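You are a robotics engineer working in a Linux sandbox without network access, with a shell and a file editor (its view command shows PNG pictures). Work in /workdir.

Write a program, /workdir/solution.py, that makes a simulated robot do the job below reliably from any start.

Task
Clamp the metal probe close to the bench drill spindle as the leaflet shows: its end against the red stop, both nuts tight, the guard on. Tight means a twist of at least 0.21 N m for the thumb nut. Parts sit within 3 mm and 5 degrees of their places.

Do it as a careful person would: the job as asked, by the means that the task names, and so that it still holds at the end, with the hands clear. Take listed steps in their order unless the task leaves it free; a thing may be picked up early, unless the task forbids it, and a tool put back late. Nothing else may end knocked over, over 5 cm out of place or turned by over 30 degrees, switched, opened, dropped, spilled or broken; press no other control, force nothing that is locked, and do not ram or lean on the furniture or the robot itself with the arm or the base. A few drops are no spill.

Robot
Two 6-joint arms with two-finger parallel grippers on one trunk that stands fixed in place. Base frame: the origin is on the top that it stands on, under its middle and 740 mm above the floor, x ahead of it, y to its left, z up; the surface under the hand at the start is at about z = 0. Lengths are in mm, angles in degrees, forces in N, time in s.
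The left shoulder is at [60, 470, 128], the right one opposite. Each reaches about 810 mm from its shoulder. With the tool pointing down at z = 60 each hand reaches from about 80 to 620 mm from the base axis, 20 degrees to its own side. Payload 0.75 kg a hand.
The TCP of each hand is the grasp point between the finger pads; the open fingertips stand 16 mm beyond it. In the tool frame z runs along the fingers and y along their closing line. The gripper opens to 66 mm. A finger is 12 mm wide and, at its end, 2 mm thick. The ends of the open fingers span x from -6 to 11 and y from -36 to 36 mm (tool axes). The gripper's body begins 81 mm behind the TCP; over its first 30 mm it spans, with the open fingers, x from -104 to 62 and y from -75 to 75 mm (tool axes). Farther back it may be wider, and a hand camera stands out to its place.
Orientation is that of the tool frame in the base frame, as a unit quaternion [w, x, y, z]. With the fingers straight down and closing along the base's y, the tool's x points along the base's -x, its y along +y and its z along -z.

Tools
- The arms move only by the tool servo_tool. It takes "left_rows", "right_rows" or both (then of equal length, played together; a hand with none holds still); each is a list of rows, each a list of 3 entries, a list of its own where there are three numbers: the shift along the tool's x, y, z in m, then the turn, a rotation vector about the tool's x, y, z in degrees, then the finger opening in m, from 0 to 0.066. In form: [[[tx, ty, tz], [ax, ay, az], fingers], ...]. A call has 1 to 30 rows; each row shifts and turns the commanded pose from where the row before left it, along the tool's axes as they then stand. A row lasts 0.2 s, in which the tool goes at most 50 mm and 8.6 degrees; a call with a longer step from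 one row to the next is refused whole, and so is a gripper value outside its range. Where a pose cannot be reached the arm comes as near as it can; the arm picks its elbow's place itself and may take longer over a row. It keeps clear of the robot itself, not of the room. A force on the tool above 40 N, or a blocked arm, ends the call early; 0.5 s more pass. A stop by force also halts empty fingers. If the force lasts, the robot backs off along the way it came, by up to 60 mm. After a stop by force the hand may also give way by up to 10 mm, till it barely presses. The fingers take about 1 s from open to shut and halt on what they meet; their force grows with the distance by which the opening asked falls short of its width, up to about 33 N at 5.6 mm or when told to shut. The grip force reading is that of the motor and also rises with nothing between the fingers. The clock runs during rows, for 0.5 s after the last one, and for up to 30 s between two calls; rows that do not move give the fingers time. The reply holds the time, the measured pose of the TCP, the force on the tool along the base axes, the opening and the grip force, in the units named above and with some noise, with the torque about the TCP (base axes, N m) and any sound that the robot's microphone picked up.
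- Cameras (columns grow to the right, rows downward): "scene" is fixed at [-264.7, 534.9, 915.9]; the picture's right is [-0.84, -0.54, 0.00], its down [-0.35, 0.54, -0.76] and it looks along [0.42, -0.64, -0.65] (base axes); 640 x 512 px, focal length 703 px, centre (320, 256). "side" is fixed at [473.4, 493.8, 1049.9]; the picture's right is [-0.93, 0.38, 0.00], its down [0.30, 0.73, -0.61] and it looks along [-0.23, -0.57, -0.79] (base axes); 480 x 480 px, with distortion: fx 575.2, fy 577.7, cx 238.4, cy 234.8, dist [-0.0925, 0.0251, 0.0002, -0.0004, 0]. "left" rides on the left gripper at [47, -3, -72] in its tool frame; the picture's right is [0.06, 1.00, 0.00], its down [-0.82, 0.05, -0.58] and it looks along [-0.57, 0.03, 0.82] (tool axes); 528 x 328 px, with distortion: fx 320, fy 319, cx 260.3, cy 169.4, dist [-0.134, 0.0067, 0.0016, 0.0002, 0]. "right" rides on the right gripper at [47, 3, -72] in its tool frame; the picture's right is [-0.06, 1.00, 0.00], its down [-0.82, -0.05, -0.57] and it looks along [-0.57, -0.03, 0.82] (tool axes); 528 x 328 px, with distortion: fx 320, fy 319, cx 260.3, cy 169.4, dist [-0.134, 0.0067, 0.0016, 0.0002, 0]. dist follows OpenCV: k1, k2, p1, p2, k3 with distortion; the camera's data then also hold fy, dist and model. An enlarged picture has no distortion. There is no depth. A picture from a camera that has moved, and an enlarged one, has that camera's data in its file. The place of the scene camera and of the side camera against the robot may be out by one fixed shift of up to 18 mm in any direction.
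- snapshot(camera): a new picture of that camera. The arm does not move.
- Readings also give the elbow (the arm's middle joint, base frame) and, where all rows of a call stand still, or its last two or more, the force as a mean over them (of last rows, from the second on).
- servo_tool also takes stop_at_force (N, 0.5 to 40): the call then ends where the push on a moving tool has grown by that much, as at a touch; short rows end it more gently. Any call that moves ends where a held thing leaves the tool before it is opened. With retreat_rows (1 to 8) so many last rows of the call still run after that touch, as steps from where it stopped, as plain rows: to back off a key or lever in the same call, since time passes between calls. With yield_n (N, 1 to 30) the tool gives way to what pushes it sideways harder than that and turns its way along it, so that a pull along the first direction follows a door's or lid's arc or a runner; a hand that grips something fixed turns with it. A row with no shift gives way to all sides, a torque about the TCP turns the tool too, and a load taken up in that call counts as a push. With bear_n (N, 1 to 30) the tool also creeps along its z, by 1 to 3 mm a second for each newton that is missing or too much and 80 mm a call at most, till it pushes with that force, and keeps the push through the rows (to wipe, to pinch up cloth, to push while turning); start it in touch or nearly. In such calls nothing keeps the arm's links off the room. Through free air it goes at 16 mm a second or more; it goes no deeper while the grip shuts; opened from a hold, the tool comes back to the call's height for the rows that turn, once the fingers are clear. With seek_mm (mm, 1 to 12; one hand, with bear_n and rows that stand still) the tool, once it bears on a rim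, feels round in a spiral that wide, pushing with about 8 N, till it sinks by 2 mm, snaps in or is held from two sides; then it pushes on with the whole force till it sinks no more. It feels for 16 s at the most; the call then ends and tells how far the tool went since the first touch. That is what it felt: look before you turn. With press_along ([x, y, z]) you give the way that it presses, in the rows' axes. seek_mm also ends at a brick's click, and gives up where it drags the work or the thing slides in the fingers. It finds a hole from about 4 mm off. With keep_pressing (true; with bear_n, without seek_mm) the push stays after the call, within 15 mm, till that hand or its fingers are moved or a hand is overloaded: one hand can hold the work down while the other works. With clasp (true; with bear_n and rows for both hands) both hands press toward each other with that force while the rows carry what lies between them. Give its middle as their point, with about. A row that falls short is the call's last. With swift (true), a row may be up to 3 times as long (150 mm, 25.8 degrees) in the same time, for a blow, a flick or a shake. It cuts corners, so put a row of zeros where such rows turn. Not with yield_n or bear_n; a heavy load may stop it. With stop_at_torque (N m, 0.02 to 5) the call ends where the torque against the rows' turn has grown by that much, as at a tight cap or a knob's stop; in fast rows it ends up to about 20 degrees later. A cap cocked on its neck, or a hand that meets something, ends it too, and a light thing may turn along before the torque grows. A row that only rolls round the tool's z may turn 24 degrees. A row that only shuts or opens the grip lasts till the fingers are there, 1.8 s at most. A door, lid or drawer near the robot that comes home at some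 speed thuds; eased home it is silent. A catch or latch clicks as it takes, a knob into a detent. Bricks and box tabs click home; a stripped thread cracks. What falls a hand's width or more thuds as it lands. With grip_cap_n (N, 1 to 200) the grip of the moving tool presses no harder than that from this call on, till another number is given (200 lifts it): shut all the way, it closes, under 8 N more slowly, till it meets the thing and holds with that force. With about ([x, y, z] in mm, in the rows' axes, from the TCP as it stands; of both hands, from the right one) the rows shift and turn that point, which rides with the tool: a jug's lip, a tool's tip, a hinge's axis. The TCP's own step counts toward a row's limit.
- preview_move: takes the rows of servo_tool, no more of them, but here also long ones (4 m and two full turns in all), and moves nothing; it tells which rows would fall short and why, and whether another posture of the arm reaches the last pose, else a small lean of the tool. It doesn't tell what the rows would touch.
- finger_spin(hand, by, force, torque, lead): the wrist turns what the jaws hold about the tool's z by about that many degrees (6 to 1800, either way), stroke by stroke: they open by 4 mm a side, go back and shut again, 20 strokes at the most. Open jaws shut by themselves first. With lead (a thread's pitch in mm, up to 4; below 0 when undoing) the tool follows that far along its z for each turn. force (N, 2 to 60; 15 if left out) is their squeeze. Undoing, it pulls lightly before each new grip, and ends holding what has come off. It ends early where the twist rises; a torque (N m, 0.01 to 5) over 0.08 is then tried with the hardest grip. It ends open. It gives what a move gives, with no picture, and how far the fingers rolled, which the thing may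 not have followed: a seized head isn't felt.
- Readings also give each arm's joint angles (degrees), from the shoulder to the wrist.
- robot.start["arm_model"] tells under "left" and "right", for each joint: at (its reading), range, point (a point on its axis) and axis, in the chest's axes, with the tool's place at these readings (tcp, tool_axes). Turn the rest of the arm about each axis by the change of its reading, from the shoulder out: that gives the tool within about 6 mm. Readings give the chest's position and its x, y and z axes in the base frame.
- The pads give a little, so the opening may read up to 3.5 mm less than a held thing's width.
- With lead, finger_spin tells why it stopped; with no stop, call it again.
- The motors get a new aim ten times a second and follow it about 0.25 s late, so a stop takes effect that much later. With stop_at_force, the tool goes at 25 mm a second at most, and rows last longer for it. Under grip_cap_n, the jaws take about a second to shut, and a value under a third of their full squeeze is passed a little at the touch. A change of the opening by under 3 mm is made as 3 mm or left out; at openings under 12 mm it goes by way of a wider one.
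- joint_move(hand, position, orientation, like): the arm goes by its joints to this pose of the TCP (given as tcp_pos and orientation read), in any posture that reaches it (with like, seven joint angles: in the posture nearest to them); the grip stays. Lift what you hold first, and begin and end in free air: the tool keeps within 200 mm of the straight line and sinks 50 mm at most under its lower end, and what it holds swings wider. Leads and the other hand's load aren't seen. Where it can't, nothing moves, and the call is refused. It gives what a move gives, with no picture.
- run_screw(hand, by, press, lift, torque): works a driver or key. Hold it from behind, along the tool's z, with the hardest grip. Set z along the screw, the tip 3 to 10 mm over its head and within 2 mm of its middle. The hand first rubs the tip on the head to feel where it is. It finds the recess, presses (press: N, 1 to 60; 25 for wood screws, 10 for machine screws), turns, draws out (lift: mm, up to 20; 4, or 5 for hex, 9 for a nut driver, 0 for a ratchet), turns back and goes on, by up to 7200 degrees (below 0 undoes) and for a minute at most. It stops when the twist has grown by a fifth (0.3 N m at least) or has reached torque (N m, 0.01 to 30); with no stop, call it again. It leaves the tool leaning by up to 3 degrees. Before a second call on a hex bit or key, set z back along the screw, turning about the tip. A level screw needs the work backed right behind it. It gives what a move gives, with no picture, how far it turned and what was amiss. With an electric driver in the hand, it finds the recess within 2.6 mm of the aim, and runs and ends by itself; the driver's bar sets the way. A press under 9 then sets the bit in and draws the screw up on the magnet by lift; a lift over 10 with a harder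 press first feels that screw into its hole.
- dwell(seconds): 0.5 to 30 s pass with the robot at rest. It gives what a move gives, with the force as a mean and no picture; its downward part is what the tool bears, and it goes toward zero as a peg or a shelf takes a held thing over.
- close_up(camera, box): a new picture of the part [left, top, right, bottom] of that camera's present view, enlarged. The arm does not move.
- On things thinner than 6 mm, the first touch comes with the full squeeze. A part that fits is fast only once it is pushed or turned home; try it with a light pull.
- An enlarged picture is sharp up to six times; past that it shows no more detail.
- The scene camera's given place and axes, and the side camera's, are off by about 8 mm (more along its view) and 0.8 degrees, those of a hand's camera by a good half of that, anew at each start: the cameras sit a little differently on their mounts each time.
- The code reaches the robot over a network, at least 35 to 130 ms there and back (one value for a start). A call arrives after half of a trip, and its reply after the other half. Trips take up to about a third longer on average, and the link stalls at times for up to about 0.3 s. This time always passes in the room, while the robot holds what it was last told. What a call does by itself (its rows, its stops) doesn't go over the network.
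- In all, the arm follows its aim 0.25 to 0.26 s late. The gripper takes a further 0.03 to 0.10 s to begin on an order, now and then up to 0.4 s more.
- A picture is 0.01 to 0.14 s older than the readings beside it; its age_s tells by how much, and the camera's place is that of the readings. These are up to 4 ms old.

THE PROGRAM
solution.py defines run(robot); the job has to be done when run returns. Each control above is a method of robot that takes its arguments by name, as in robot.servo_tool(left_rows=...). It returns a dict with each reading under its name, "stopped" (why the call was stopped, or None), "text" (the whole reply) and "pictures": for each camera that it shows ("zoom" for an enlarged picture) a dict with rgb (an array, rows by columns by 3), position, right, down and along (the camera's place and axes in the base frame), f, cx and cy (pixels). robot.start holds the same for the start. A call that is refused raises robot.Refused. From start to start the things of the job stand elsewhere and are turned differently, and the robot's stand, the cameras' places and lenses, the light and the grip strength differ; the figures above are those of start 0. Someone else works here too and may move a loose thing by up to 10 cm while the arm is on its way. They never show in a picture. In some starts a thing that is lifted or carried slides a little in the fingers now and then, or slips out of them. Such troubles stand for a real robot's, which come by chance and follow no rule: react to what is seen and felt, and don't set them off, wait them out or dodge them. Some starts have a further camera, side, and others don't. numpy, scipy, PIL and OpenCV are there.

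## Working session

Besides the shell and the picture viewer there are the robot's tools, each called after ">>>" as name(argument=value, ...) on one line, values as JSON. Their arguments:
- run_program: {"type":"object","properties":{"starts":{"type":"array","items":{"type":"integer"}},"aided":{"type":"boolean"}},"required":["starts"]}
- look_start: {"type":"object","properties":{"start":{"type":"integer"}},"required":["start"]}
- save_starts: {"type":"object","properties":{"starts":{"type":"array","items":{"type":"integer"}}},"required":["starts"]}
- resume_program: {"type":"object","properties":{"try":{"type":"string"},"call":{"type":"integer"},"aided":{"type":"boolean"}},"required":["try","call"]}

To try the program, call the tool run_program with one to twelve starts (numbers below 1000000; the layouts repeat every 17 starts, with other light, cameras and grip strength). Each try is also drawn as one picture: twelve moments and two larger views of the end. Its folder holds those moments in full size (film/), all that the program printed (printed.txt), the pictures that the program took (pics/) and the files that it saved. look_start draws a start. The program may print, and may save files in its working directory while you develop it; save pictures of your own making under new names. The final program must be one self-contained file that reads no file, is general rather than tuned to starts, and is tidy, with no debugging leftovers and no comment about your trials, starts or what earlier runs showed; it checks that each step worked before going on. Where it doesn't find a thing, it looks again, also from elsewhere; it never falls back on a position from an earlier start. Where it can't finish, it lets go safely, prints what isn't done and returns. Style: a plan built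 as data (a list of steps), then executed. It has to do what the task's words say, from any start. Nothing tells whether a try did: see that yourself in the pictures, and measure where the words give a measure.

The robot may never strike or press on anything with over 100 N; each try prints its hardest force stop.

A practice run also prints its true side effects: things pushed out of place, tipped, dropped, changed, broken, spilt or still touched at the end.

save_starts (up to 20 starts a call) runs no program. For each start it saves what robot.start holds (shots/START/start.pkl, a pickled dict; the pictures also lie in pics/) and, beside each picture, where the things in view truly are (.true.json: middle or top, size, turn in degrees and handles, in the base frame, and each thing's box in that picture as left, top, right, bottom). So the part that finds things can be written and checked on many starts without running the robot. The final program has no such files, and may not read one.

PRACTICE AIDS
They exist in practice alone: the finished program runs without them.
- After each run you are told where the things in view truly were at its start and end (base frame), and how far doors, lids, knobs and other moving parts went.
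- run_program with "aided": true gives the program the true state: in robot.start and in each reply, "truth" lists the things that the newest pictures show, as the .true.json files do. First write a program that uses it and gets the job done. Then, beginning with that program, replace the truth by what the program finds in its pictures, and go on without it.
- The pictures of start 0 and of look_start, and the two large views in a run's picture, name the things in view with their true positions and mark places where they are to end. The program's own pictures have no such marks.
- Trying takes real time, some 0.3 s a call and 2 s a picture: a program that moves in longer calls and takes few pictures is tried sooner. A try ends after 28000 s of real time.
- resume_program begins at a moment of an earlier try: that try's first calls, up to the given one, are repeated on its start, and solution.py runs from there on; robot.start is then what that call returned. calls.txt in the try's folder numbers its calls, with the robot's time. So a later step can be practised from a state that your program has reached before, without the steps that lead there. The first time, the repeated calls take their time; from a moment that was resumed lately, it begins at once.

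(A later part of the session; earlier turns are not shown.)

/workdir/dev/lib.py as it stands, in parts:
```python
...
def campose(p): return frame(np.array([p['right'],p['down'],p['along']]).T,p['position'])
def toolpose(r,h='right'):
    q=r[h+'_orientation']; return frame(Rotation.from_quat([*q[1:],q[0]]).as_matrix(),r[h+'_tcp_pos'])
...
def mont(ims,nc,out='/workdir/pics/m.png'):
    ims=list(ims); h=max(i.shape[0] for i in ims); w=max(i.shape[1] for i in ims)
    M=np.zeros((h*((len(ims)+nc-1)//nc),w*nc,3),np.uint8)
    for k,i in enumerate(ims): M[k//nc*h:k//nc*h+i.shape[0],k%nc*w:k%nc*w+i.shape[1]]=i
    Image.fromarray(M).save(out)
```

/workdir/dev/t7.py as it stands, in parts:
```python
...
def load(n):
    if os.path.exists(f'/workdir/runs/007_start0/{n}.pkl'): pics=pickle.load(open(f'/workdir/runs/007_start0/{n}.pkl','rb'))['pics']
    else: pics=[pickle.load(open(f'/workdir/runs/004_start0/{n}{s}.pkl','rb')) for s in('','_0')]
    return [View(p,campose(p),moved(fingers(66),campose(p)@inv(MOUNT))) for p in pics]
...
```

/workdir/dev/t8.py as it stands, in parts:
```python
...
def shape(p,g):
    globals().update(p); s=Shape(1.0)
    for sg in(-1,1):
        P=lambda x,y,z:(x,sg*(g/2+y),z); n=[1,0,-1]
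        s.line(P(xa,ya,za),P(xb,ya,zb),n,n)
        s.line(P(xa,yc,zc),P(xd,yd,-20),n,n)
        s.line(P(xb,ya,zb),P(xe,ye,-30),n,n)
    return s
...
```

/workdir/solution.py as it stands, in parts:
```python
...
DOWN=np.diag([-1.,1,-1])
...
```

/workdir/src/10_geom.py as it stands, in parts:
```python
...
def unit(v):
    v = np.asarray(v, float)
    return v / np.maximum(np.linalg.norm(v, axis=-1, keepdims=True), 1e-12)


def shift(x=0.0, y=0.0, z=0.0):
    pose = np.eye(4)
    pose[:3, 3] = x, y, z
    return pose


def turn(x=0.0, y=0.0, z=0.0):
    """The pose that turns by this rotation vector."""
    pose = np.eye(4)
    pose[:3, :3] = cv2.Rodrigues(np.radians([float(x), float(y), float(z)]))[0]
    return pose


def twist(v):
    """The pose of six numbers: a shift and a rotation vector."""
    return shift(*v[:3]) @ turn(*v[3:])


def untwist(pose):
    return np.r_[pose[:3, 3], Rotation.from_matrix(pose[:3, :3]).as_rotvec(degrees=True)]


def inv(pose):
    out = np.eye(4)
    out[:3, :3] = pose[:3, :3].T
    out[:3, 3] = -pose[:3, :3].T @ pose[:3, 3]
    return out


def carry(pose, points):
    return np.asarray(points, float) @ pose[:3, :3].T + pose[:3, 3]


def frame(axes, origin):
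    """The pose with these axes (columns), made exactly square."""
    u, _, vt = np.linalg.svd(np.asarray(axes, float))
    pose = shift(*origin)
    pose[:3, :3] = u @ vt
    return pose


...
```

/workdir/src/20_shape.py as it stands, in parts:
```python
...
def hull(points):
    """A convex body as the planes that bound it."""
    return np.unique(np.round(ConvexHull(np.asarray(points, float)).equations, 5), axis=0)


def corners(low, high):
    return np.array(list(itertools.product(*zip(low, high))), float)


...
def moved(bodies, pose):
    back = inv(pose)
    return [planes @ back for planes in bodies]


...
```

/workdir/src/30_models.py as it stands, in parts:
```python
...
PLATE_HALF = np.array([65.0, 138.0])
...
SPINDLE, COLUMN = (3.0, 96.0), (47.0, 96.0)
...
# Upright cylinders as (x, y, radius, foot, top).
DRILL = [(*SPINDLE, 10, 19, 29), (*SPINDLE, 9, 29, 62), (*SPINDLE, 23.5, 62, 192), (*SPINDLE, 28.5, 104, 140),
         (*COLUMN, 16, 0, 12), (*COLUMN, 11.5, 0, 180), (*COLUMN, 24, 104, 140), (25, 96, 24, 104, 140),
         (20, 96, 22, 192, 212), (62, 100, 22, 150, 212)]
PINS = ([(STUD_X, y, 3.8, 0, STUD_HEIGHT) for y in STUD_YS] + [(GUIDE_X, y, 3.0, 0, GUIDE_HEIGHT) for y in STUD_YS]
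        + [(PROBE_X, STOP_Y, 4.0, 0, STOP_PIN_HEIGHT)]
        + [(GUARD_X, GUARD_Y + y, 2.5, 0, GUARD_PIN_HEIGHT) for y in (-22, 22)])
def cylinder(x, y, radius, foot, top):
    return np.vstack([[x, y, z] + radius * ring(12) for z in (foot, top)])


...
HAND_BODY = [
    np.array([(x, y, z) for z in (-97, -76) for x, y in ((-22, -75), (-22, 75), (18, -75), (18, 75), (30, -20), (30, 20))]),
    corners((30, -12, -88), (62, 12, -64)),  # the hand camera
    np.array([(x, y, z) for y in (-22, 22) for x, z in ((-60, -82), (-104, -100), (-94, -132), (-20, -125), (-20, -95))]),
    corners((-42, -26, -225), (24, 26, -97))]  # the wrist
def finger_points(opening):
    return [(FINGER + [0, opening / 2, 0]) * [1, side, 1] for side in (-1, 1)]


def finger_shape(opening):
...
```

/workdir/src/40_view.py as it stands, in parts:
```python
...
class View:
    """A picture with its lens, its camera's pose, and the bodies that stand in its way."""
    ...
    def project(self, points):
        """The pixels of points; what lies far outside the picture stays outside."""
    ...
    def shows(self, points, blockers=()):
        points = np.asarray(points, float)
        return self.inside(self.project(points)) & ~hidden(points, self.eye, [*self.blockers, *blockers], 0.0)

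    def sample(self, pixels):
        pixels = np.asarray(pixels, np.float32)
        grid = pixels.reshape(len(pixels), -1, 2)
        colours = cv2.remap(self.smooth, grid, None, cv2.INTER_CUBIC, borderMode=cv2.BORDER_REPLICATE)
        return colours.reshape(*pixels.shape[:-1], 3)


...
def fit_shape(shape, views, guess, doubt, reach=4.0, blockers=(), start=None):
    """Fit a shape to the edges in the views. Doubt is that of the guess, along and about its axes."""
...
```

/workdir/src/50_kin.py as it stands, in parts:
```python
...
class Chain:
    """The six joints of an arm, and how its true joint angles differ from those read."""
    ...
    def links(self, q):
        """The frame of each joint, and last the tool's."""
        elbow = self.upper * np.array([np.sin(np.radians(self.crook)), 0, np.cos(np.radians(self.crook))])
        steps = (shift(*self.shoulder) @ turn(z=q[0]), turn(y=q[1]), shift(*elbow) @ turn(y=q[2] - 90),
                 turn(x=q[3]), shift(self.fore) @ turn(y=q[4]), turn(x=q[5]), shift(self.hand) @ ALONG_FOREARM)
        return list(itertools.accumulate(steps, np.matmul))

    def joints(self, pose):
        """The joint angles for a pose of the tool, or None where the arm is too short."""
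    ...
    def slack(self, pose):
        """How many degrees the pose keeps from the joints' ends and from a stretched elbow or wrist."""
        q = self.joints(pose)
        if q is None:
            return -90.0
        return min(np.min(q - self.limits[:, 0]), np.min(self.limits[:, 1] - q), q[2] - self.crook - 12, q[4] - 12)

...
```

```bash
cd /workdir; python3 - <<'E'
import re
s=open('src/30_models.py').read()
a=s.index('DRILL = ['); b=s.index('PINS = (')
s=s[:a]+'''DRILL = [(*SPINDLE, 10, 19, 29), (*SPINDLE, 9, 29, 88), (*SPINDLE, 23.5, 88, 215), (*SPINDLE, 28.5, 125, 163),
         (*COLUMN, 16, 0, 12), (*COLUMN, 11.5, 0, 200), (*COLUMN, 24, 125, 163), (25, 96, 24, 125, 163),
         (20, 96, 22, 215, 238), (62, 100, 22, 170, 238)]
'''+s[b:]
open('src/30_models.py','w').write(s)
E
cat > src/60_room.py <<'E'
# --------------------------------------------------------------------------- keeping clear


def cloud(points, step=7.0):
    """Points all over the convex body that has these corners."""
    points = np.asarray(points, float)
    faces = points[ConvexHull(points).simplices]
    count = int(np.ptp(faces, axis=1).max() / step * 1.5) + 1
    shares = np.array([(i, j, count - i - j) for i in range(count + 1) for j in range(count + 1 - i)]) / count
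    dense = np.vstack([points, np.einsum('sk,fkd->fsd', shares, faces).reshape(-1, 3)])
    return dense[np.unique(np.floor(dense / step), axis=0, return_index=True)[1]]


def gap(bodies, pose, points):
    """How far the points keep from the bodies at this pose, at the least."""
    if not len(points):
        return np.inf
    local = np.c_[carry(inv(pose), points), np.ones(len(points))].T
    return min((planes @ local).max(axis=0).min() for planes in bodies)


BODY_PLANES = [hull(points) for points in HAND_BODY]
BODY_CORNERS = np.vstack(HAND_BODY)
PLATE_CLOUD = np.vstack([cloud(corners((*-PLATE_HALF, -1), (*PLATE_HALF, 0)), 9)]
                        + [cloud(cylinder(*body), 6) for body in DRILL + PINS])


@functools.lru_cache(None)
def finger_planes(opening):
    return [hull(points) for points in finger_points(opening)]
E
sed -i '1s/.*/import functools\nimport itertools/' src/10_geom.py
cat > dev/c1.py <<'E'
import pickle
class Mover:
    def __init__(s,robot,side='right'):
        s.r=robot; s.side=side; s.last=robot.start
        s.chain=Chain(robot.start['arm_model'][side],np.array(robot.start['chest position']))
        s.aim=s.read(); s.open=66.
        s.pts=np.vstack([carry(shift(328,-220,14),PLATE_CLOUD),cloud([(400,y,0) for y in(-540,-60)]+[(560,y,265) for y in(-540,-60)]+[(600,-540,0),(600,-60,0)],15),
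                 cloud(cylinder(60,-470,115,0,25),12),cloud(cylinder(60,-470,60,0,200),12),cloud(cylinder(0,0,50,0,700),14),cloud(corners((360,90,0),(440,300,135)),12),
                 cloud(corners((80,-520,0),(450,100,58)),20)])
    def read(s):
        q=s.last[s.side+'_orientation']; return frame(Rotation.from_quat([*q[1:],q[0]]).as_matrix(),s.last[s.side+'_tcp_pos'])
    def clear(s,q):
        L=s.chain.links(q); T=L[-1]
        a,b=L[2][:3,3],L[4][:3,3]; t=np.clip((s.pts-a)@(b-a)/((b-a)@(b-a)),0,1); fore=np.linalg.norm(s.pts-a-t[:,None]*(b-a),axis=1).min()-42
        return min(gap(BODY_PLANES+finger_planes(66),T,s.pts),fore)
    def line(s,a,b):
        n=int(np.abs(b-a).max()/3)+2
        return [a+(b-a)*t for t in np.linspace(0,1,n)]
    def okline(s,a,b,m): return all(s.clear(q)>m and s.chain.slack(s.chain.links(q)[-1])>0 for q in s.line(a,b))
    def go(s,T,opening=None,hold=2):
        if opening is not None: s.open=opening
        a,b=s.chain.joints(s.aim),s.chain.joints(T)
        qs=s.line(a,b); poses=[s.chain.links(q)[-1] for q in qs]
        n=int(max(1,sum(max(np.linalg.norm(d[:3])/35,np.linalg.norm(d[3:])/7) for d in (untwist(inv(x)@y) for x,y in zip(poses,poses[1:])))*1.15+1))
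        rows=[]
        for t in np.arange(1,n+1)/n:
            P=s.chain.links(a+(b-a)*t)[-1]; d=untwist(inv(s.aim)@P); s.aim=P
            rows.append([(d[:3]/1000).tolist(),d[3:].tolist(),s.open/1000])
        rows+=[[[0,0,0],[0,0,0],s.open/1000]]*hold
        for i in range(0,len(rows),30): s.last=s.r.servo_tool(**{s.side+'_rows':rows[i:i+30]})
        if s.last['stopped']: print('STOPPED',s.last['stopped']); raise SystemExit
def viewpose(target,dist,az,lean,leanaz):
    R=turn(*(lean*np.array([np.sin(np.radians(leanaz)),-np.cos(np.radians(leanaz)),0])))@turn(z=az)@DOWN
    T=R.copy(); T[:3,3]=np.array(target)-R[:3,:3]@(np.array([47,3,-72.])+dist*unit([-.42,0,.9])); return T
def run(robot):
    m=Mover(robot); out=[]; rng=np.random.default_rng(int(abs(robot.start['right_tcp_pos'][0])*10))
    def shot(kind,zoom=None):
        pics=[dict(robot.snapshot(camera='right')['pictures']['right'])]
        for box in zoom or []: pics.append(dict(robot.close_up(camera='right',box=box)['pictures']['zoom']))
        out.append(dict(kind=kind,pics=pics,read={k:v for k,v in m.last.items() if k not in('pictures','text')},aim=m.aim))
    shot('finger',[[60,100,264,240],[264,100,468,240]])
    m.go(m.aim,25,6); shot('finger',[[150,100,380,240]]); m.go(m.aim,66,6)
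    def pick(gen,tries=300):
        a=m.chain.joints(m.aim)
        for k in range(tries):
            T=gen()
            if m.chain.slack(T)<6: continue
            b=m.chain.joints(T)
            if m.clear(b)>35 and m.okline(a,b,25): return T
    for tg in [(390,-440,0),(190,-400,0),(190,-200,0),(150,-20,0),(330,20,0),(150,-20,0),(328,-220,0)]:
        az0=np.degrees(np.arctan2(tg[1]+470,tg[0]-60))
        T=pick(lambda:viewpose(tg,rng.uniform(300,380),az0+rng.uniform(-40,40),rng.uniform(0,15),rng.uniform(0,360)))
        if T is None: print('none',tg); continue
        m.go(T); shot('survey')
    for k in range(26):
        T=pick(lambda:viewpose((328+rng.uniform(-25,15),-235+rng.uniform(-40,40),14),rng.uniform(190,330),rng.uniform(-80,170),rng.uniform(0,50),rng.uniform(0,360)))
        if T is None: print('none',k); continue
        m.go(T,hold=3); shot('plate')
    pickle.dump(dict(out=out,start={k:v for k,v in robot.start.items() if k!='pictures'},scene=dict(robot.start['pictures']['scene'])),open('data.pkl','wb'))
E
cat > dev/mk.sh <<'E'
#!/bin/bash
cd /workdir; cat "$@" > solution.py; python3 -m py_compile solution.py && echo built $(wc -l < solution.py)
E
chmod +x dev/mk.sh; dev/mk.sh src/[1-6]*.py dev/c1.py
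cat > dev/dry.py <<'E'
import sys,pickle,time,numpy as np
sys.path.insert(0,'/workdir'); import solution as S
class R:
    def __init__(s,k): s.start=pickle.load(open(f'/workdir/shots/{k}/start.pkl','rb')); s.n=0
    def servo_tool(s,right_rows):
        s.n+=1
        for r in right_rows: assert np.linalg.norm(r[0])<.05 and np.linalg.norm(r[1])<8.6,r
        return dict(s.start,stopped=None)
    def snapshot(s,camera): return s.start
    def close_up(s,camera,box): return dict(pictures=dict(zoom={}))
import os; os.chdir('/tmp')
for k in (0,1):
    t=time.time(); r=R(k); S.run(r); print(r.n,time.time()-t)
    d=pickle.load(open('data.pkl','rb')); ch=S.Chain(r.start['arm_model']['right'],np.array(r.start['chest position']))
    np.set_printoptions(precision=0,suppress=True)
    if k==0:
        for o in d['out']: print(o['kind'],o['aim'][:3,3],ch.joints(o['aim']))
E
python3 dev/dry.py
```

```text
built 621
36 1.8981268405914307
finger [ 271. -414.  321.] [ 15. -23.  95.   0. 109.  15.]
finger [ 271. -414.  321.] [ 15. -23.  95.   0. 109.  15.]
survey [ 278. -424.  259.] [  7. -28. 111.   6.  93.  33.]
survey [ 120. -394.  284.] [ 57. -39. 114.  -3. 119.  26.]
survey [ 179. -269.  206.] [ 61. -22. 116.  -2.  88. -20.]
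survey [ 142. -111.  245.] [ 80.   2.  84.  -5.  94. -16.]
survey [277. -17. 213.] [ 68.  42.  29. -11. 116.  -3.]
survey [193. -97. 252.] [ 70.  10.  72.  -0. 101. -40.]
survey [ 251. -265.  251.] [ 44. -14. 100.   4.  95.  24.]
plate [ 381. -313.  216.] [  26.    3.   89.    1.   93. -106.]
plate [ 355. -370.  143.] [  8.   3. 106.  17.  87. -87.]
plate [ 277. -313.  239.] [ 51. -27. 117. -21.  78. -81.]
plate [ 323. -294.  159.] [ 42. -13. 119. -15.  64. -69.]
plate [ 263. -333.  193.] [ 21. -26. 123.  16.  78. -10.]
plate [ 298. -288.  190.] [ 37. -13. 111.   0.  78. -34.]
plate [ 229. -235.  231.] [ 58. -29. 120.  -6.  64. 133.]
plate [ 310. -288.  154.] [ 35. -10. 116.   2.  70. -58.]
plate [ 341. -348.  158.] [ 14.   1. 105.  15.  90. -59.]
plate [ 343. -305.  174.] [ 32. -10. 112.  -3.  70. -87.]
plate [ 295. -277.  235.] [ 31.  -3.  94.  13. 101.  37.]
plate [ 368. -381.  168.] [  7.  -6. 110.  15.  78. -99.]
plate [ 338. -265.  170.] [ 41.  -6. 109.  -9.  71. -87.]
plate [ 312. -337.  149.] [ 23. -10. 117.   7.  76. -62.]
plate [ 354. -328.  120.] [ 19.  -4. 117.  13.  65. -89.]
plate [ 218. -239.  195.] [ 61. -15. 113.  -8.  81.  47.]
plate [ 260. -249.  218.] [ 45. -13. 106.   4.  84.  33.]
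plate [ 281. -383.  192.] [ -6. -13. 120.  34.  96. -16.]
plate [ 164. -274.  147.] [ 84. -41. 146. -29.  57.  88.]
plate [ 237. -294.  138.] [ 54. -23. 132. -13.  65.  37.]
plate [ 255. -294.  126.] [ 34. -25. 136.  13.  54.  -5.]
plate [ 217. -224.  172.] [ 68. -14. 117. -16.  75.  50.]
plate [ 385. -260.  212.] [  31.    7.   85.    3.   90. -114.]
plate [ 275. -280.  203.] [ 39. -12. 108.   3.  86.  22.]
plate [ 319. -341.  195.] [ 17.  -7. 106.  14.  90. -42.]
plate [ 306. -338.  204.] [ 28. -15. 111.  -0.  84. -45.]
37 2.445664644241333
```

>>> run_program(starts=[1,2,3,4])

```text
start 1: the program ran to its end; ended at 153 s after 75 calls; force stops 0; side effects: none; picture: runs/008_start1/film.png
truly, at the start (base frame, mm): probe cradle middle [269.0, 36.0, 12.0], turned -94.0 degrees; strap clamp middle [156.0, -315.0, 5.0], turned -95.0 degrees; clamp collar middle [285.0, -383.0, 5.0], turned 84.0 degrees; probe cradle middle [232.0, -56.0, 12.0], turned -75.0 degrees; strap clamp middle [215.0, -398.0, 5.0], turned -66.0 degrees; clamp collar middle [365.0, -481.0, 5.0], turned 105.0 degrees; end stop middle [307.0, -28.0, 18.0], turned 114.0 degrees; spark guard middle [391.0, 5.0, 29.0], turned -96.0 degrees; short metal probe middle [198.0, -195.0, 26.0], turned -85.0 degrees; thumb nut middle [361.0, -409.0, 10.0], turned 81.0 degrees; thumb nut middle [286.0, -503.0, 10.0], turned 66.0 degrees; cylinder barrel middle [430.0, 485.0, 35.0], turned -90.0 degrees; rear head middle [237.0, 479.0, 12.0], turned -85.0 degrees; knurled bolt middle [401.0, 257.0, 67.0], turned 90.0 degrees; piston middle [420.0, 565.0, 56.0], turned -90.0 degrees; leaflet middle [524.0, -312.0, 133.0], turned -95.0 degrees
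truly, at the end (base frame, mm): probe cradle middle [269.0, 36.0, 12.0], turned -94.0 degrees; strap clamp middle [156.0, -315.0, 5.0], turned -95.0 degrees; clamp collar middle [285.0, -383.0, 5.0], turned 84.0 degrees; probe cradle middle [232.0, -56.0, 12.0], turned -75.0 degrees; strap clamp middle [215.0, -398.0, 5.0], turned -66.0 degrees; clamp collar middle [365.0, -481.0, 5.0], turned 105.0 degrees; end stop middle [307.0, -28.0, 18.0], turned 114.0 degrees; spark guard middle [391.0, 5.0, 29.0], turned -96.0 degrees; short metal probe middle [198.0, -195.0, 26.0], turned -85.0 degrees; thumb nut middle [361.0, -409.0, 10.0], turned 81.0 degrees; thumb nut middle [286.0, -503.0, 10.0], turned 66.0 degrees; small probe rest middle [198.0, -195.0, 14.0], turned -85.0 degrees; leaflet middle [524.0, -312.0, 133.0], turned -95.0 degrees; cylinder barrel middle [430.0, 485.0, 35.0], turned -90.0 degrees; rear head middle [237.0, 479.0, 12.0], turned -85.0 degrees; knurled bolt middle [401.0, 257.0, 67.0], turned 90.0 degrees

start 2: the program ran to its end; ended at 138 s after 76 calls; force stops 0; side effects: none; picture: runs/008_start2/film.png
truly, at the start (base frame, mm): probe cradle middle [280.0, 83.0, 12.0], turned -122.0 degrees; strap clamp middle [128.0, -333.0, 5.0], turned -65.0 degrees; clamp collar middle [292.0, -389.0, 5.0], turned 78.0 degrees; probe cradle middle [112.0, -170.0, 12.0], turned -110.0 degrees; strap clamp middle [231.0, -380.0, 5.0], turned -113.0 degrees; clamp collar middle [205.0, -459.0, 5.0], turned 69.0 degrees; end stop middle [413.0, -29.0, 18.0], turned 73.0 degrees; spark guard middle [305.0, -7.0, 29.0], turned -125.0 degrees; short metal probe middle [206.0, -243.0, 26.0], turned -84.0 degrees; thumb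 nut middle [352.0, -404.0, 10.0], turned 100.0 degrees; thumb nut middle [351.0, -488.0, 10.0], turned 72.0 degrees; cylinder barrel middle [430.0, 485.0, 35.0], turned -90.0 degrees; rear head middle [237.0, 479.0, 12.0], turned -85.0 degrees; return spring middle [245.0, 560.0, 20.0], turned -90.0 degrees; small probe rest middle [206.0, -243.0, 14.0], turned -84.0 degrees; knurled bolt middle [401.0, 257.0, 67.0], turned 90.0 degrees
truly, at the end (base frame, mm): probe cradle middle [280.0, 83.0, 12.0], turned -122.0 degrees; strap clamp middle [128.0, -333.0, 5.0], turned -65.0 degrees; clamp collar middle [292.0, -389.0, 5.0], turned 78.0 degrees; probe cradle middle [112.0, -170.0, 12.0], turned -110.0 degrees; strap clamp middle [231.0, -380.0, 5.0], turned -113.0 degrees; clamp collar middle [205.0, -459.0, 5.0], turned 69.0 degrees; end stop middle [413.0, -29.0, 18.0], turned 73.0 degrees; spark guard middle [305.0, -7.0, 29.0], turned -125.0 degrees; short metal probe middle [206.0, -243.0, 26.0], turned -84.0 degrees; thumb nut middle [352.0, -404.0, 10.0], turned 100.0 degrees; thumb nut middle [351.0, -488.0, 10.0], turned 72.0 degrees; small probe rest middle [206.0, -243.0, 14.0], turned -84.0 degrees; leaflet middle [557.0, -296.0, 133.0], turned -90.0 degrees; cylinder barrel middle [430.0, 485.0, 35.0], turned -90.0 degrees; rear head middle [237.0, 479.0, 12.0], turned -85.0 degrees; return spring middle [245.0, 560.0, 20.0], turned -90.0 degrees

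start 3: the program ran to its end; ended at 140 s after 75 calls; force stops 0; side effects: none; picture: runs/008_start3/film.png
truly, at the start (base frame, mm): probe cradle middle [256.0, 76.0, 12.0], turned -74.0 degrees; strap clamp middle [173.0, -366.0, 5.0], turned -63.0 degrees; clamp collar middle [179.0, -288.0, 5.0], turned 52.0 degrees; probe cradle middle [162.0, -23.0, 12.0], turned -81.0 degrees; strap clamp middle [285.0, -494.0, 5.0], turned -72.0 degrees; clamp collar middle [298.0, -398.0, 5.0], turned 109.0 degrees; end stop middle [280.0, -33.0, 18.0], turned 119.0 degrees; spark guard middle [411.0, 4.0, 29.0], turned -102.0 degrees; short metal probe middle [196.0, -185.0, 26.0], turned -77.0 degrees; thumb nut middle [414.0, -388.0, 10.0], turned 66.0 degrees; thumb nut middle [355.0, -463.0, 10.0], turned 103.0 degrees; cylinder barrel middle [430.0, 485.0, 35.0], turned -90.0 degrees; rear head middle [237.0, 479.0, 12.0], turned -85.0 degrees; knurled bolt middle [401.0, 257.0, 67.0], turned 90.0 degrees; return spring middle [245.0, 560.0, 20.0], turned -90.0 degrees; piston middle [420.0, 565.0, 56.0], turned -90.0 degrees
truly, at the end (base frame, mm): probe cradle middle [256.0, 76.0, 12.0], turned -74.0 degrees; strap clamp middle [173.0, -366.0, 5.0], turned -63.0 degrees; clamp collar middle [179.0, -288.0, 5.0], turned 52.0 degrees; probe cradle middle [162.0, -23.0, 12.0], turned -81.0 degrees; strap clamp middle [285.0, -494.0, 5.0], turned -72.0 degrees; clamp collar middle [298.0, -398.0, 5.0], turned 109.0 degrees; end stop middle [280.0, -33.0, 18.0], turned 119.0 degrees; spark guard middle [411.0, 4.0, 29.0], turned -102.0 degrees; short metal probe middle [196.0, -185.0, 26.0], turned -77.0 degrees; thumb nut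 middle [414.0, -388.0, 10.0], turned 66.0 degrees; thumb nut middle [355.0, -463.0, 10.0], turned 103.0 degrees; small probe rest middle [196.0, -185.0, 14.0], turned -77.0 degrees; leaflet middle [555.0, -302.0, 133.0], turned -89.0 degrees; cylinder barrel middle [430.0, 485.0, 35.0], turned -90.0 degrees; rear head middle [237.0, 479.0, 12.0], turned -85.0 degrees; knurled bolt middle [401.0, 257.0, 67.0], turned 90.0 degrees

start 4: the program ran to its end; ended at 119 s after 75 calls; force stops 0; side effects: none; picture: runs/008_start4/film.png
truly, at the start (base frame, mm): probe cradle middle [111.0, -9.0, 12.0], turned -68.0 degrees; strap clamp middle [224.0, -387.0, 5.0], turned -105.0 degrees; clamp collar middle [203.0, -338.0, 5.0], turned 90.0 degrees; probe cradle middle [104.0, -144.0, 12.0], turned -61.0 degrees; strap clamp middle [117.0, -338.0, 5.0], turned -59.0 degrees; clamp collar middle [298.0, -452.0, 5.0], turned 57.0 degrees; end stop middle [270.0, -12.0, 18.0], turned 59.0 degrees; spark guard middle [445.0, -9.0, 29.0], turned -79.0 degrees; short metal probe middle [206.0, -239.0, 26.0], turned -91.0 degrees; thumb nut middle [430.0, -385.0, 10.0], turned 83.0 degrees; thumb nut middle [377.0, -431.0, 10.0], turned 89.0 degrees; cylinder barrel middle [430.0, 485.0, 35.0], turned -90.0 degrees; rear head middle [237.0, 479.0, 12.0], turned -85.0 degrees; return spring middle [245.0, 560.0, 20.0], turned -90.0 degrees; knurled bolt middle [401.0, 257.0, 67.0], turned 90.0 degrees; piston middle [420.0, 565.0, 56.0], turned -90.0 degrees
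truly, at the end (base frame, mm): probe cradle middle [111.0, -9.0, 12.0], turned -68.0 degrees; strap clamp middle [224.0, -387.0, 5.0], turned -105.0 degrees; clamp collar middle [203.0, -338.0, 5.0], turned 90.0 degrees; probe cradle middle [104.0, -144.0, 12.0], turned -61.0 degrees; strap clamp middle [117.0, -338.0, 5.0], turned -59.0 degrees; clamp collar middle [298.0, -452.0, 5.0], turned 57.0 degrees; end stop middle [270.0, -12.0, 18.0], turned 59.0 degrees; spark guard middle [445.0, -9.0, 29.0], turned -79.0 degrees; short metal probe middle [206.0, -239.0, 26.0], turned -91.0 degrees; thumb nut middle [430.0, -385.0, 10.0], turned 83.0 degrees; thumb nut middle [377.0, -431.0, 10.0], turned 89.0 degrees; small probe rest middle [206.0, -239.0, 14.0], turned -91.0 degrees; leaflet middle [574.0, -314.0, 133.0], turned -91.0 degrees; cylinder barrel middle [430.0, 485.0, 35.0], turned -90.0 degrees; rear head middle [237.0, 479.0, 12.0], turned -85.0 degrees; return spring middle [245.0, 560.0, 20.0], turned -90.0 degrees
```

```bash
cd /workdir; cat > dev/v5.py <<'E'
exec(open('/workdir/dev/lib.py').read())
ims=[]
for s in (1,2,3,4):
    d=pickle.load(open(f'runs/008_start{s}/data.pkl','rb'))['out']
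    print(s,[o['kind'][0] for o in d])
    sv=[o for o in d if o['kind']=='survey']
    for k in (0,2,4): ims.append(sv[k]['pics'][0]['rgb'][::-1,::-1])
mont(ims,3)
E
python3 dev/v5.py
```

```text
1 ['f', 'f', 's', 's', 's', 's', 's', 's', 's', 'p', 'p', 'p', 'p', 'p', 'p', 'p', 'p', 'p', 'p', 'p', 'p', 'p', 'p', 'p', 'p', 'p', 'p', 'p', 'p', 'p', 'p', 'p', 'p', 'p', 'p']
2 ['f', 'f', 's', 's', 's', 's', 's', 's', 's', 'p', 'p', 'p', 'p', 'p', 'p', 'p', 'p', 'p', 'p', 'p', 'p', 'p', 'p', 'p', 'p', 'p', 'p', 'p', 'p', 'p', 'p', 'p', 'p', 'p', 'p']
3 ['f', 'f', 's', 's', 's', 's', 's', 's', 's', 'p', 'p', 'p', 'p', 'p', 'p', 'p', 'p', 'p', 'p', 'p', 'p', 'p', 'p', 'p', 'p', 'p', 'p', 'p', 'p', 'p', 'p', 'p', 'p', 'p', 'p']
4 ['f', 'f', 's', 's', 's', 's', 's', 's', 's', 'p', 'p', 'p', 'p', 'p', 'p', 'p', 'p', 'p', 'p', 'p', 'p', 'p', 'p', 'p', 'p', 'p', 'p', 'p', 'p', 'p', 'p', 'p', 'p', 'p', 'p']
```

View /workdir/pics/m.png

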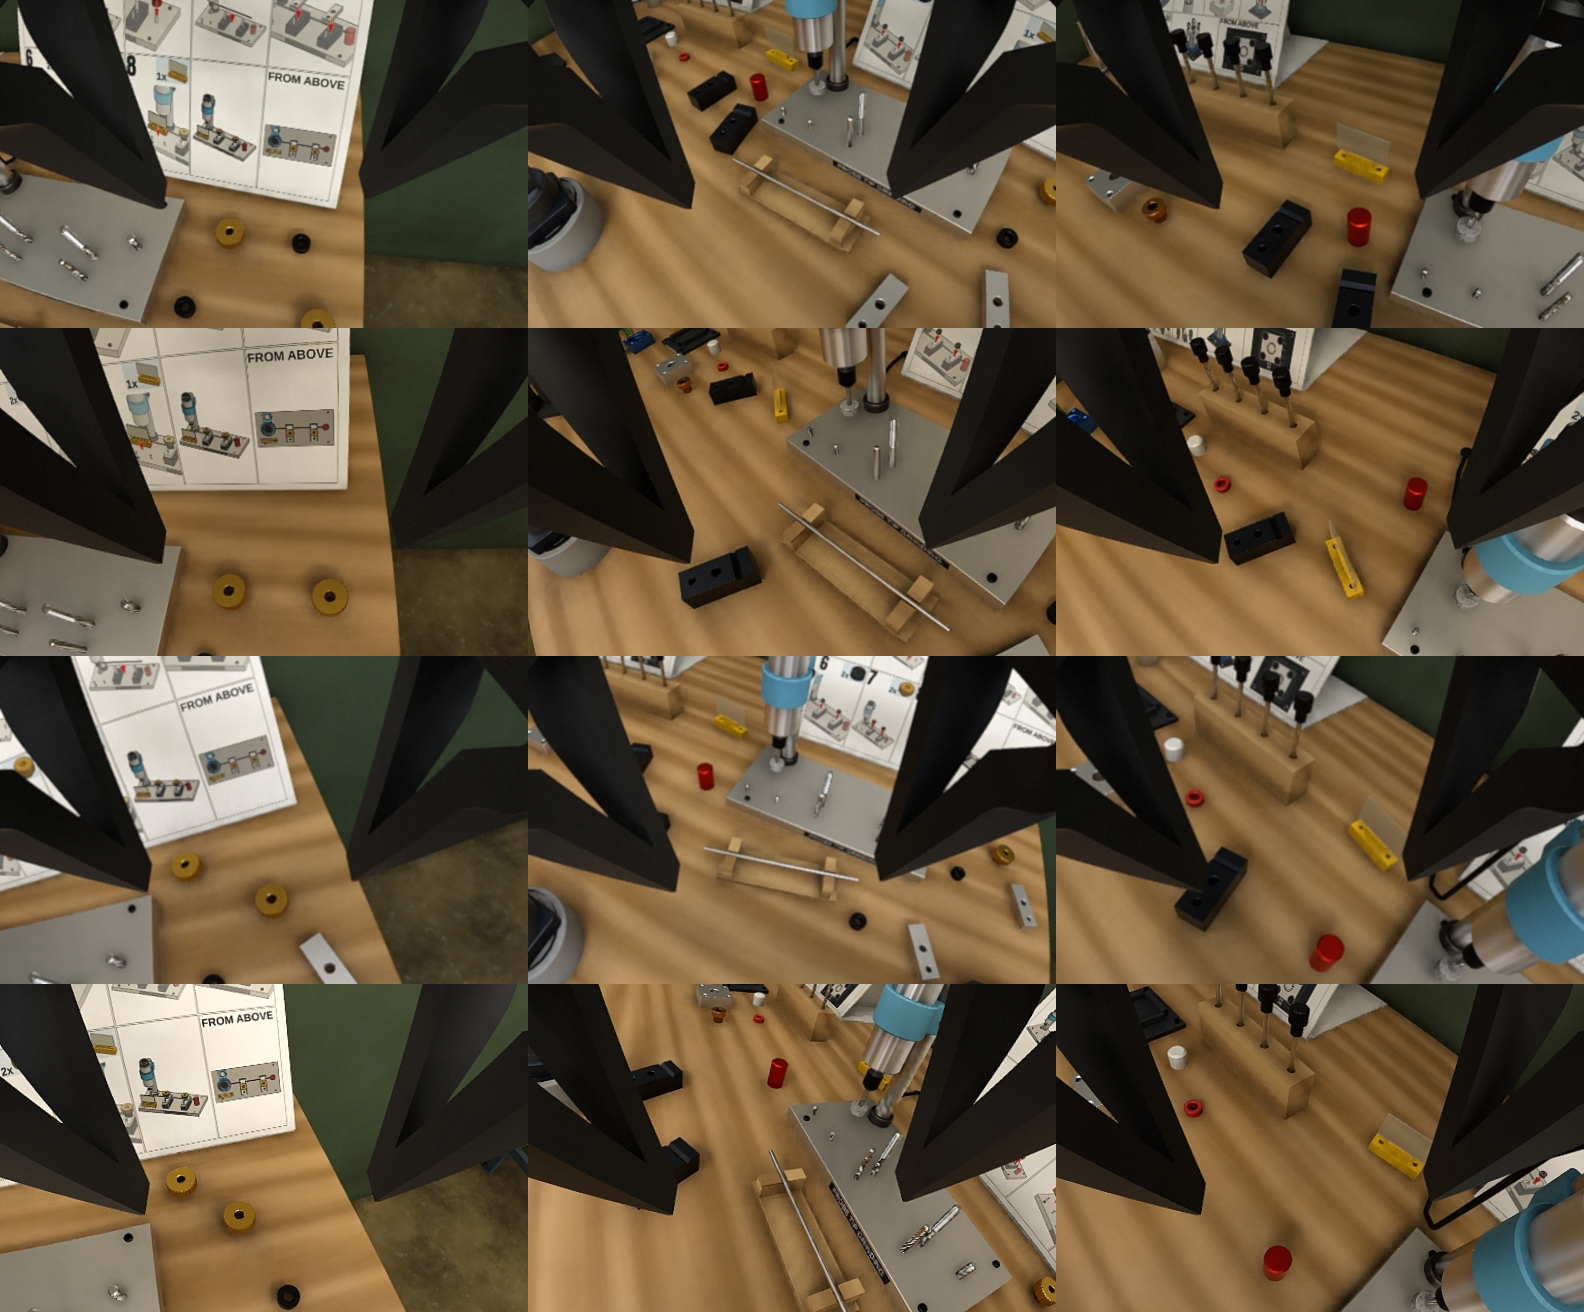

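```bash
cd /workdir; cat > dev/k1.py <<'E'
exec(open('/workdir/dev/lib.py').read())
import time
MOUNT=twist([47.5,2.8,-71.5,-26.85,-28.5,90.2])
def find_plate(view):
    step=4.0
    xs,ys=np.arange(0,640,step),np.arange(-640,200,step)
    grid=np.stack([*np.meshgrid(xs,ys,indexing='ij'),np.full((len(xs),len(ys)),PLATE_HEIGHT)],-1)
    rgb=np.maximum(view.sample(view.project(grid)),1)+4
    seen=view.shows(grid.reshape(-1,3)).reshape(grid.shape[:2])
    warm=np.log(rgb[...,0]/rgb[...,2]); wood=np.median(warm[seen&(warm>.5)])
    grey=np.where(seen,np.where((warm<.6*wood)&(rgb.mean(2)>45),1,-1),0).astype(np.float32)
    best=[]
    k=np.arange(-180,181,step); kk=np.stack(np.meshgrid(k,k,indexing='ij'),-1)
    for yaw in range(-30,31,3):
        out=(np.abs(kk@turn(z=yaw)[:2,:2])-PLATE_HALF).max(-1)
        ins,rim=out<0,(out>0)&(out<20)
        sc=cv2.filter2D(grey,-1,(ins/ins.sum()-rim/rim.sum()).astype(np.float32),borderType=cv2.BORDER_CONSTANT)
        i,j=np.unravel_index(sc.argmax(),sc.shape); best.append((sc[i,j],xs[i],ys[j],yaw))
    s,x,y,yaw=max(best)
    g=shift(x,y,PLATE_HEIGHT)@turn(z=yaw)
    return max((fit_shape(PLATE,[view],g,[25,25,20,5,5,6],r,start=g@shift(0,0,z)) for r,z in ((12,0),(6,0))),key=lambda f:f.support),(s,x,y,yaw)
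def fingers(out):
    vs=[(o['read']['right_gripper_width'],[View(p,MOUNT) for p in o['pics']]) for o in out if o['kind']=='finger']
    res=[]
    for g,v in vs:
        f=max((fit_shape(finger_shape(g),v,np.eye(4),[4,4,4,.5,.5,.5],4,start=shift(x,y,0)) for x in(-3,3) for y in (-3,3)),key=lambda f:f.support); res.append(f); print('  finger',g,untwist(f.pose),round(f.score,2))
    return res[-1].pose
if __name__=='__main__':
  for run in sys.argv[1:]:
    D=pickle.load(open(f'runs/{run}/data.pkl','rb')); out=D['out']; ch=Chain(D['start']['arm_model']['right'],np.array(D['start']['chest position']))
    F=fingers(out); res=[]; t0=time.time()
    for o in out:
        if o['kind']!='plate': continue
        p=o['pics'][0]; C=campose(p); T=C@inv(MOUNT)
        v=View(p,C,moved(finger_planes(66),T@F))
        f,c=find_plate(v); q=ch.joints(T)
        res.append(dict(q=q,qr=ch.joints(toolpose(o['read'])),aim=ch.joints(o['aim']),T=T,rel=inv(C)@f.pose,score=f.score,info=f.information,support=f.support))
        if len(sys.argv)==2: print(np.array(c),untwist(f.pose),round(f.score,2),round(f.support),np.round(q))
    pickle.dump(dict(res=res,F=F,start=D['start']),open(f'dev/k_{run}.pkl','wb')); print(run,time.time()-t0,np.array([r['score'] for r in res]))
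E
python3 dev/k1.py 008_start1; python3 dev/k1.py 008_start2 008_start3 008_start4
```

```text
  finger 66.0 [-7.73  0.73  4.85 -0.25  0.06  0.03] 0.91
  finger 25.5 [-8.09  0.74  5.37 -0.27  0.03 -0.13] 0.92
[   1.48  336.   -228.      0.  ] [ 337.1  -223.08   10.82   -2.15   -0.12   -0.68] 0.7 330 [ 52. -12. 110.   4.  77.  61.]
[   1.48  344.   -236.      0.  ] [ 341.59 -226.52   19.6    -1.83   -1.42   -1.12] 0.68 390 [ 69.   9.  88. -15. 101.  92.]
[   1.42  332.   -216.      0.  ] [ 336.57 -215.56   10.34   -1.51    0.21   -0.65] 0.62 304 [ 45. -38. 138.  -7.  60.  10.]
[   1.3  320.  -212.     0. ] [ 320.24 -211.25   10.65   -1.49    1.36   -0.06] 0.72 316 [ 24.  -4. 111.  12.  72. -97.]
[   1.32  332.   -216.      0.  ] [ 332.98 -216.2     8.02   -1.79    0.78   -0.29] 0.69 235 [ 31. -10. 117.   6.  77.   5.]
[   1.2  344.  -220.     0. ] [ 343.79 -219.61   17.52   -1.27   -1.3    -0.89] 0.67 350 [ 73. -20. 131. -22.  67.  78.]
[   1.51  312.   -212.      0.  ] [ 314.43 -209.07    8.48   -0.71    1.93    0.46] 0.72 376 [   7.  -19.  127.   24.   60. -149.]
[   1.24  328.   -208.      0.  ] [ 325.49 -210.38   10.73   -1.59    1.4     0.15] 0.7 321 [ 24.  -2. 110.  18.  78. -48.]
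[   1.32  332.   -216.      0.  ] [ 330.87 -215.91    8.21   -1.85    0.88   -0.18] 0.71 294 [ 28.  -4. 107.  10.  86.  -4.]
[   1.44  328.   -216.      0.  ] [ 327.31 -213.09    9.     -1.69    0.85   -0.5 ] 0.69 347 [ 32.  -8. 110.   0.  80. -53.]
[   1.62  324.   -216.      0.  ] [ 322.94 -213.6     6.86   -1.12    2.29    0.67] 0.68 414 [ -7. -12. 115.  35.  96.   1.]
[   1.42  316.   -208.      0.  ] [ 315.59 -207.58   12.43   -0.88    1.8     0.66] 0.7 340 [  11.   -8.  121.   30.   65. -128.]
[   1.44  328.   -212.      0.  ] [ 326.96 -212.7     8.93   -1.59    1.62    0.29] 0.66 317 [ 18.  -8. 113.  24.  84. -22.]
[   1.46  320.   -208.      0.  ] [ 322.91 -207.71   10.73   -0.82    2.23    0.36] 0.62 298 [ -7. -25. 131.  27.  80. -60.]
[   1.17  320.   -212.      0.  ] [ 321.29 -211.56    6.87   -0.3     2.16    1.33] 0.72 249 [ -8. -12. 133.  49.  78.  31.]
[   1.52  324.   -220.      0.  ] [ 322.04 -218.59    9.76   -1.66    0.51   -1.18] 0.72 294 [  39.   -0.   89.  -11.   89. -112.]
[   1.46  328.   -228.      0.  ] [ 329.06 -220.24    6.4    -1.92    1.41   -0.04] 0.71 368 [ 20.  -6. 102.  20.  93.  27.]
[   1.35  320.   -212.      0.  ] [ 322.55 -213.81    9.36   -1.61    0.96   -0.56] 0.71 352 [ 30.  -7. 106.   1.  76. -89.]
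[   1.54  328.   -228.      0.  ] [ 330.46 -222.25    7.16   -2.16    0.67   -0.23] 0.72 340 [ 29.  -1.  92.  17. 103.  28.]
[   1.32  328.   -220.      0.  ] [ 330.01 -217.44   11.15   -1.49   -0.5    -1.43] 0.71 283 [ 57.   2.  85. -22.  98. -60.]
[   1.44  320.   -220.      0.  ] [ 319.66 -218.11    8.28   -1.55    0.93   -0.67] 0.72 272 [  33.   -6.  103.   -1.   71. -130.]
[   1.45  328.   -216.      0.  ] [ 331.42 -215.48    7.7    -1.5     0.76   -0.72] 0.63 275 [ 34. -22. 114.  -0.  83. -29.]
[   1.25  340.   -228.      0.  ] [ 342.26 -224.93   12.06   -1.36   -0.69   -1.2 ] 0.66 325 [ 71. -47. 147. -22.  51. 124.]
[   1.53  336.   -228.      0.  ] [ 336.54 -223.14   10.5    -2.28   -0.12   -0.75] 0.67 328 [ 49. -11. 105.   3.  87.  47.]
[   1.5  320.  -216.     0. ] [ 318.27 -216.01   10.73   -1.57    1.04   -0.79] 0.73 331 [  25.    7.   86.    1.   89. -123.]
[   1.29  328.   -232.      0.  ] [ 332.33 -222.29    7.43   -1.93    0.91   -0.2 ] 0.69 279 [ 36. -15. 118.  14.  71.  60.]
008_start1 7.8830225467681885 [0.7  0.68 0.62 0.72 0.69 0.67 0.72 0.7  0.71 0.69 0.68 0.7  0.66 0.62 0.72 0.72 0.71 0.71 0.72 0.71 0.72 0.63 0.66 0.67 0.73 0.69]
  finger 66.0 [ 5.8  -3.25 -5.87  0.22  0.    0.09] 0.88
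  finger 25.4 [ 5.64 -3.26 -5.57  0.16 -0.12 -0.05] 0.91
008_start2 7.077900409698486 [0.72 0.71 0.68 0.71 0.68 0.67 0.7  0.74 0.41 0.71 0.23 0.4  0.71 0.7  0.7  0.63 0.71 0.76 0.7  0.77 0.63 0.74 0.69 0.67 0.76 0.68]
  finger 65.9 [ 3.2   2.27 -2.14 -0.81  0.2  -1.53] 0.72
  finger 25.6 [-0.71  5.78  9.65 -0.7   0.34 -0.38] 0.87
008_start3 7.030594825744629 [0.67 0.63 0.59 0.64 0.59 0.66 0.69 0.24 0.61 0.6  0.6  0.61 0.61 0.61 0.65 0.59 0.65 0.6  0.76 0.66 0.74 0.6  0.61 0.65 0.61 0.61]
  finger 65.9 [ 3.19  2.55 -3.87 -0.13  0.32 -0.19] 0.87
  finger 25.4 [ 2.79  2.54 -3.05 -0.19  0.21 -0.4 ] 0.9
008_start4 7.294177770614624 [0.72 0.67 0.72 0.76 0.79 0.76 0.67 0.72 0.75 0.77 0.68 0.72 0.68 0.68 0.71 0.84 0.7  0.7  0.33 0.67 0.67 0.33 0.31 0.32 0.82 0.76]
```

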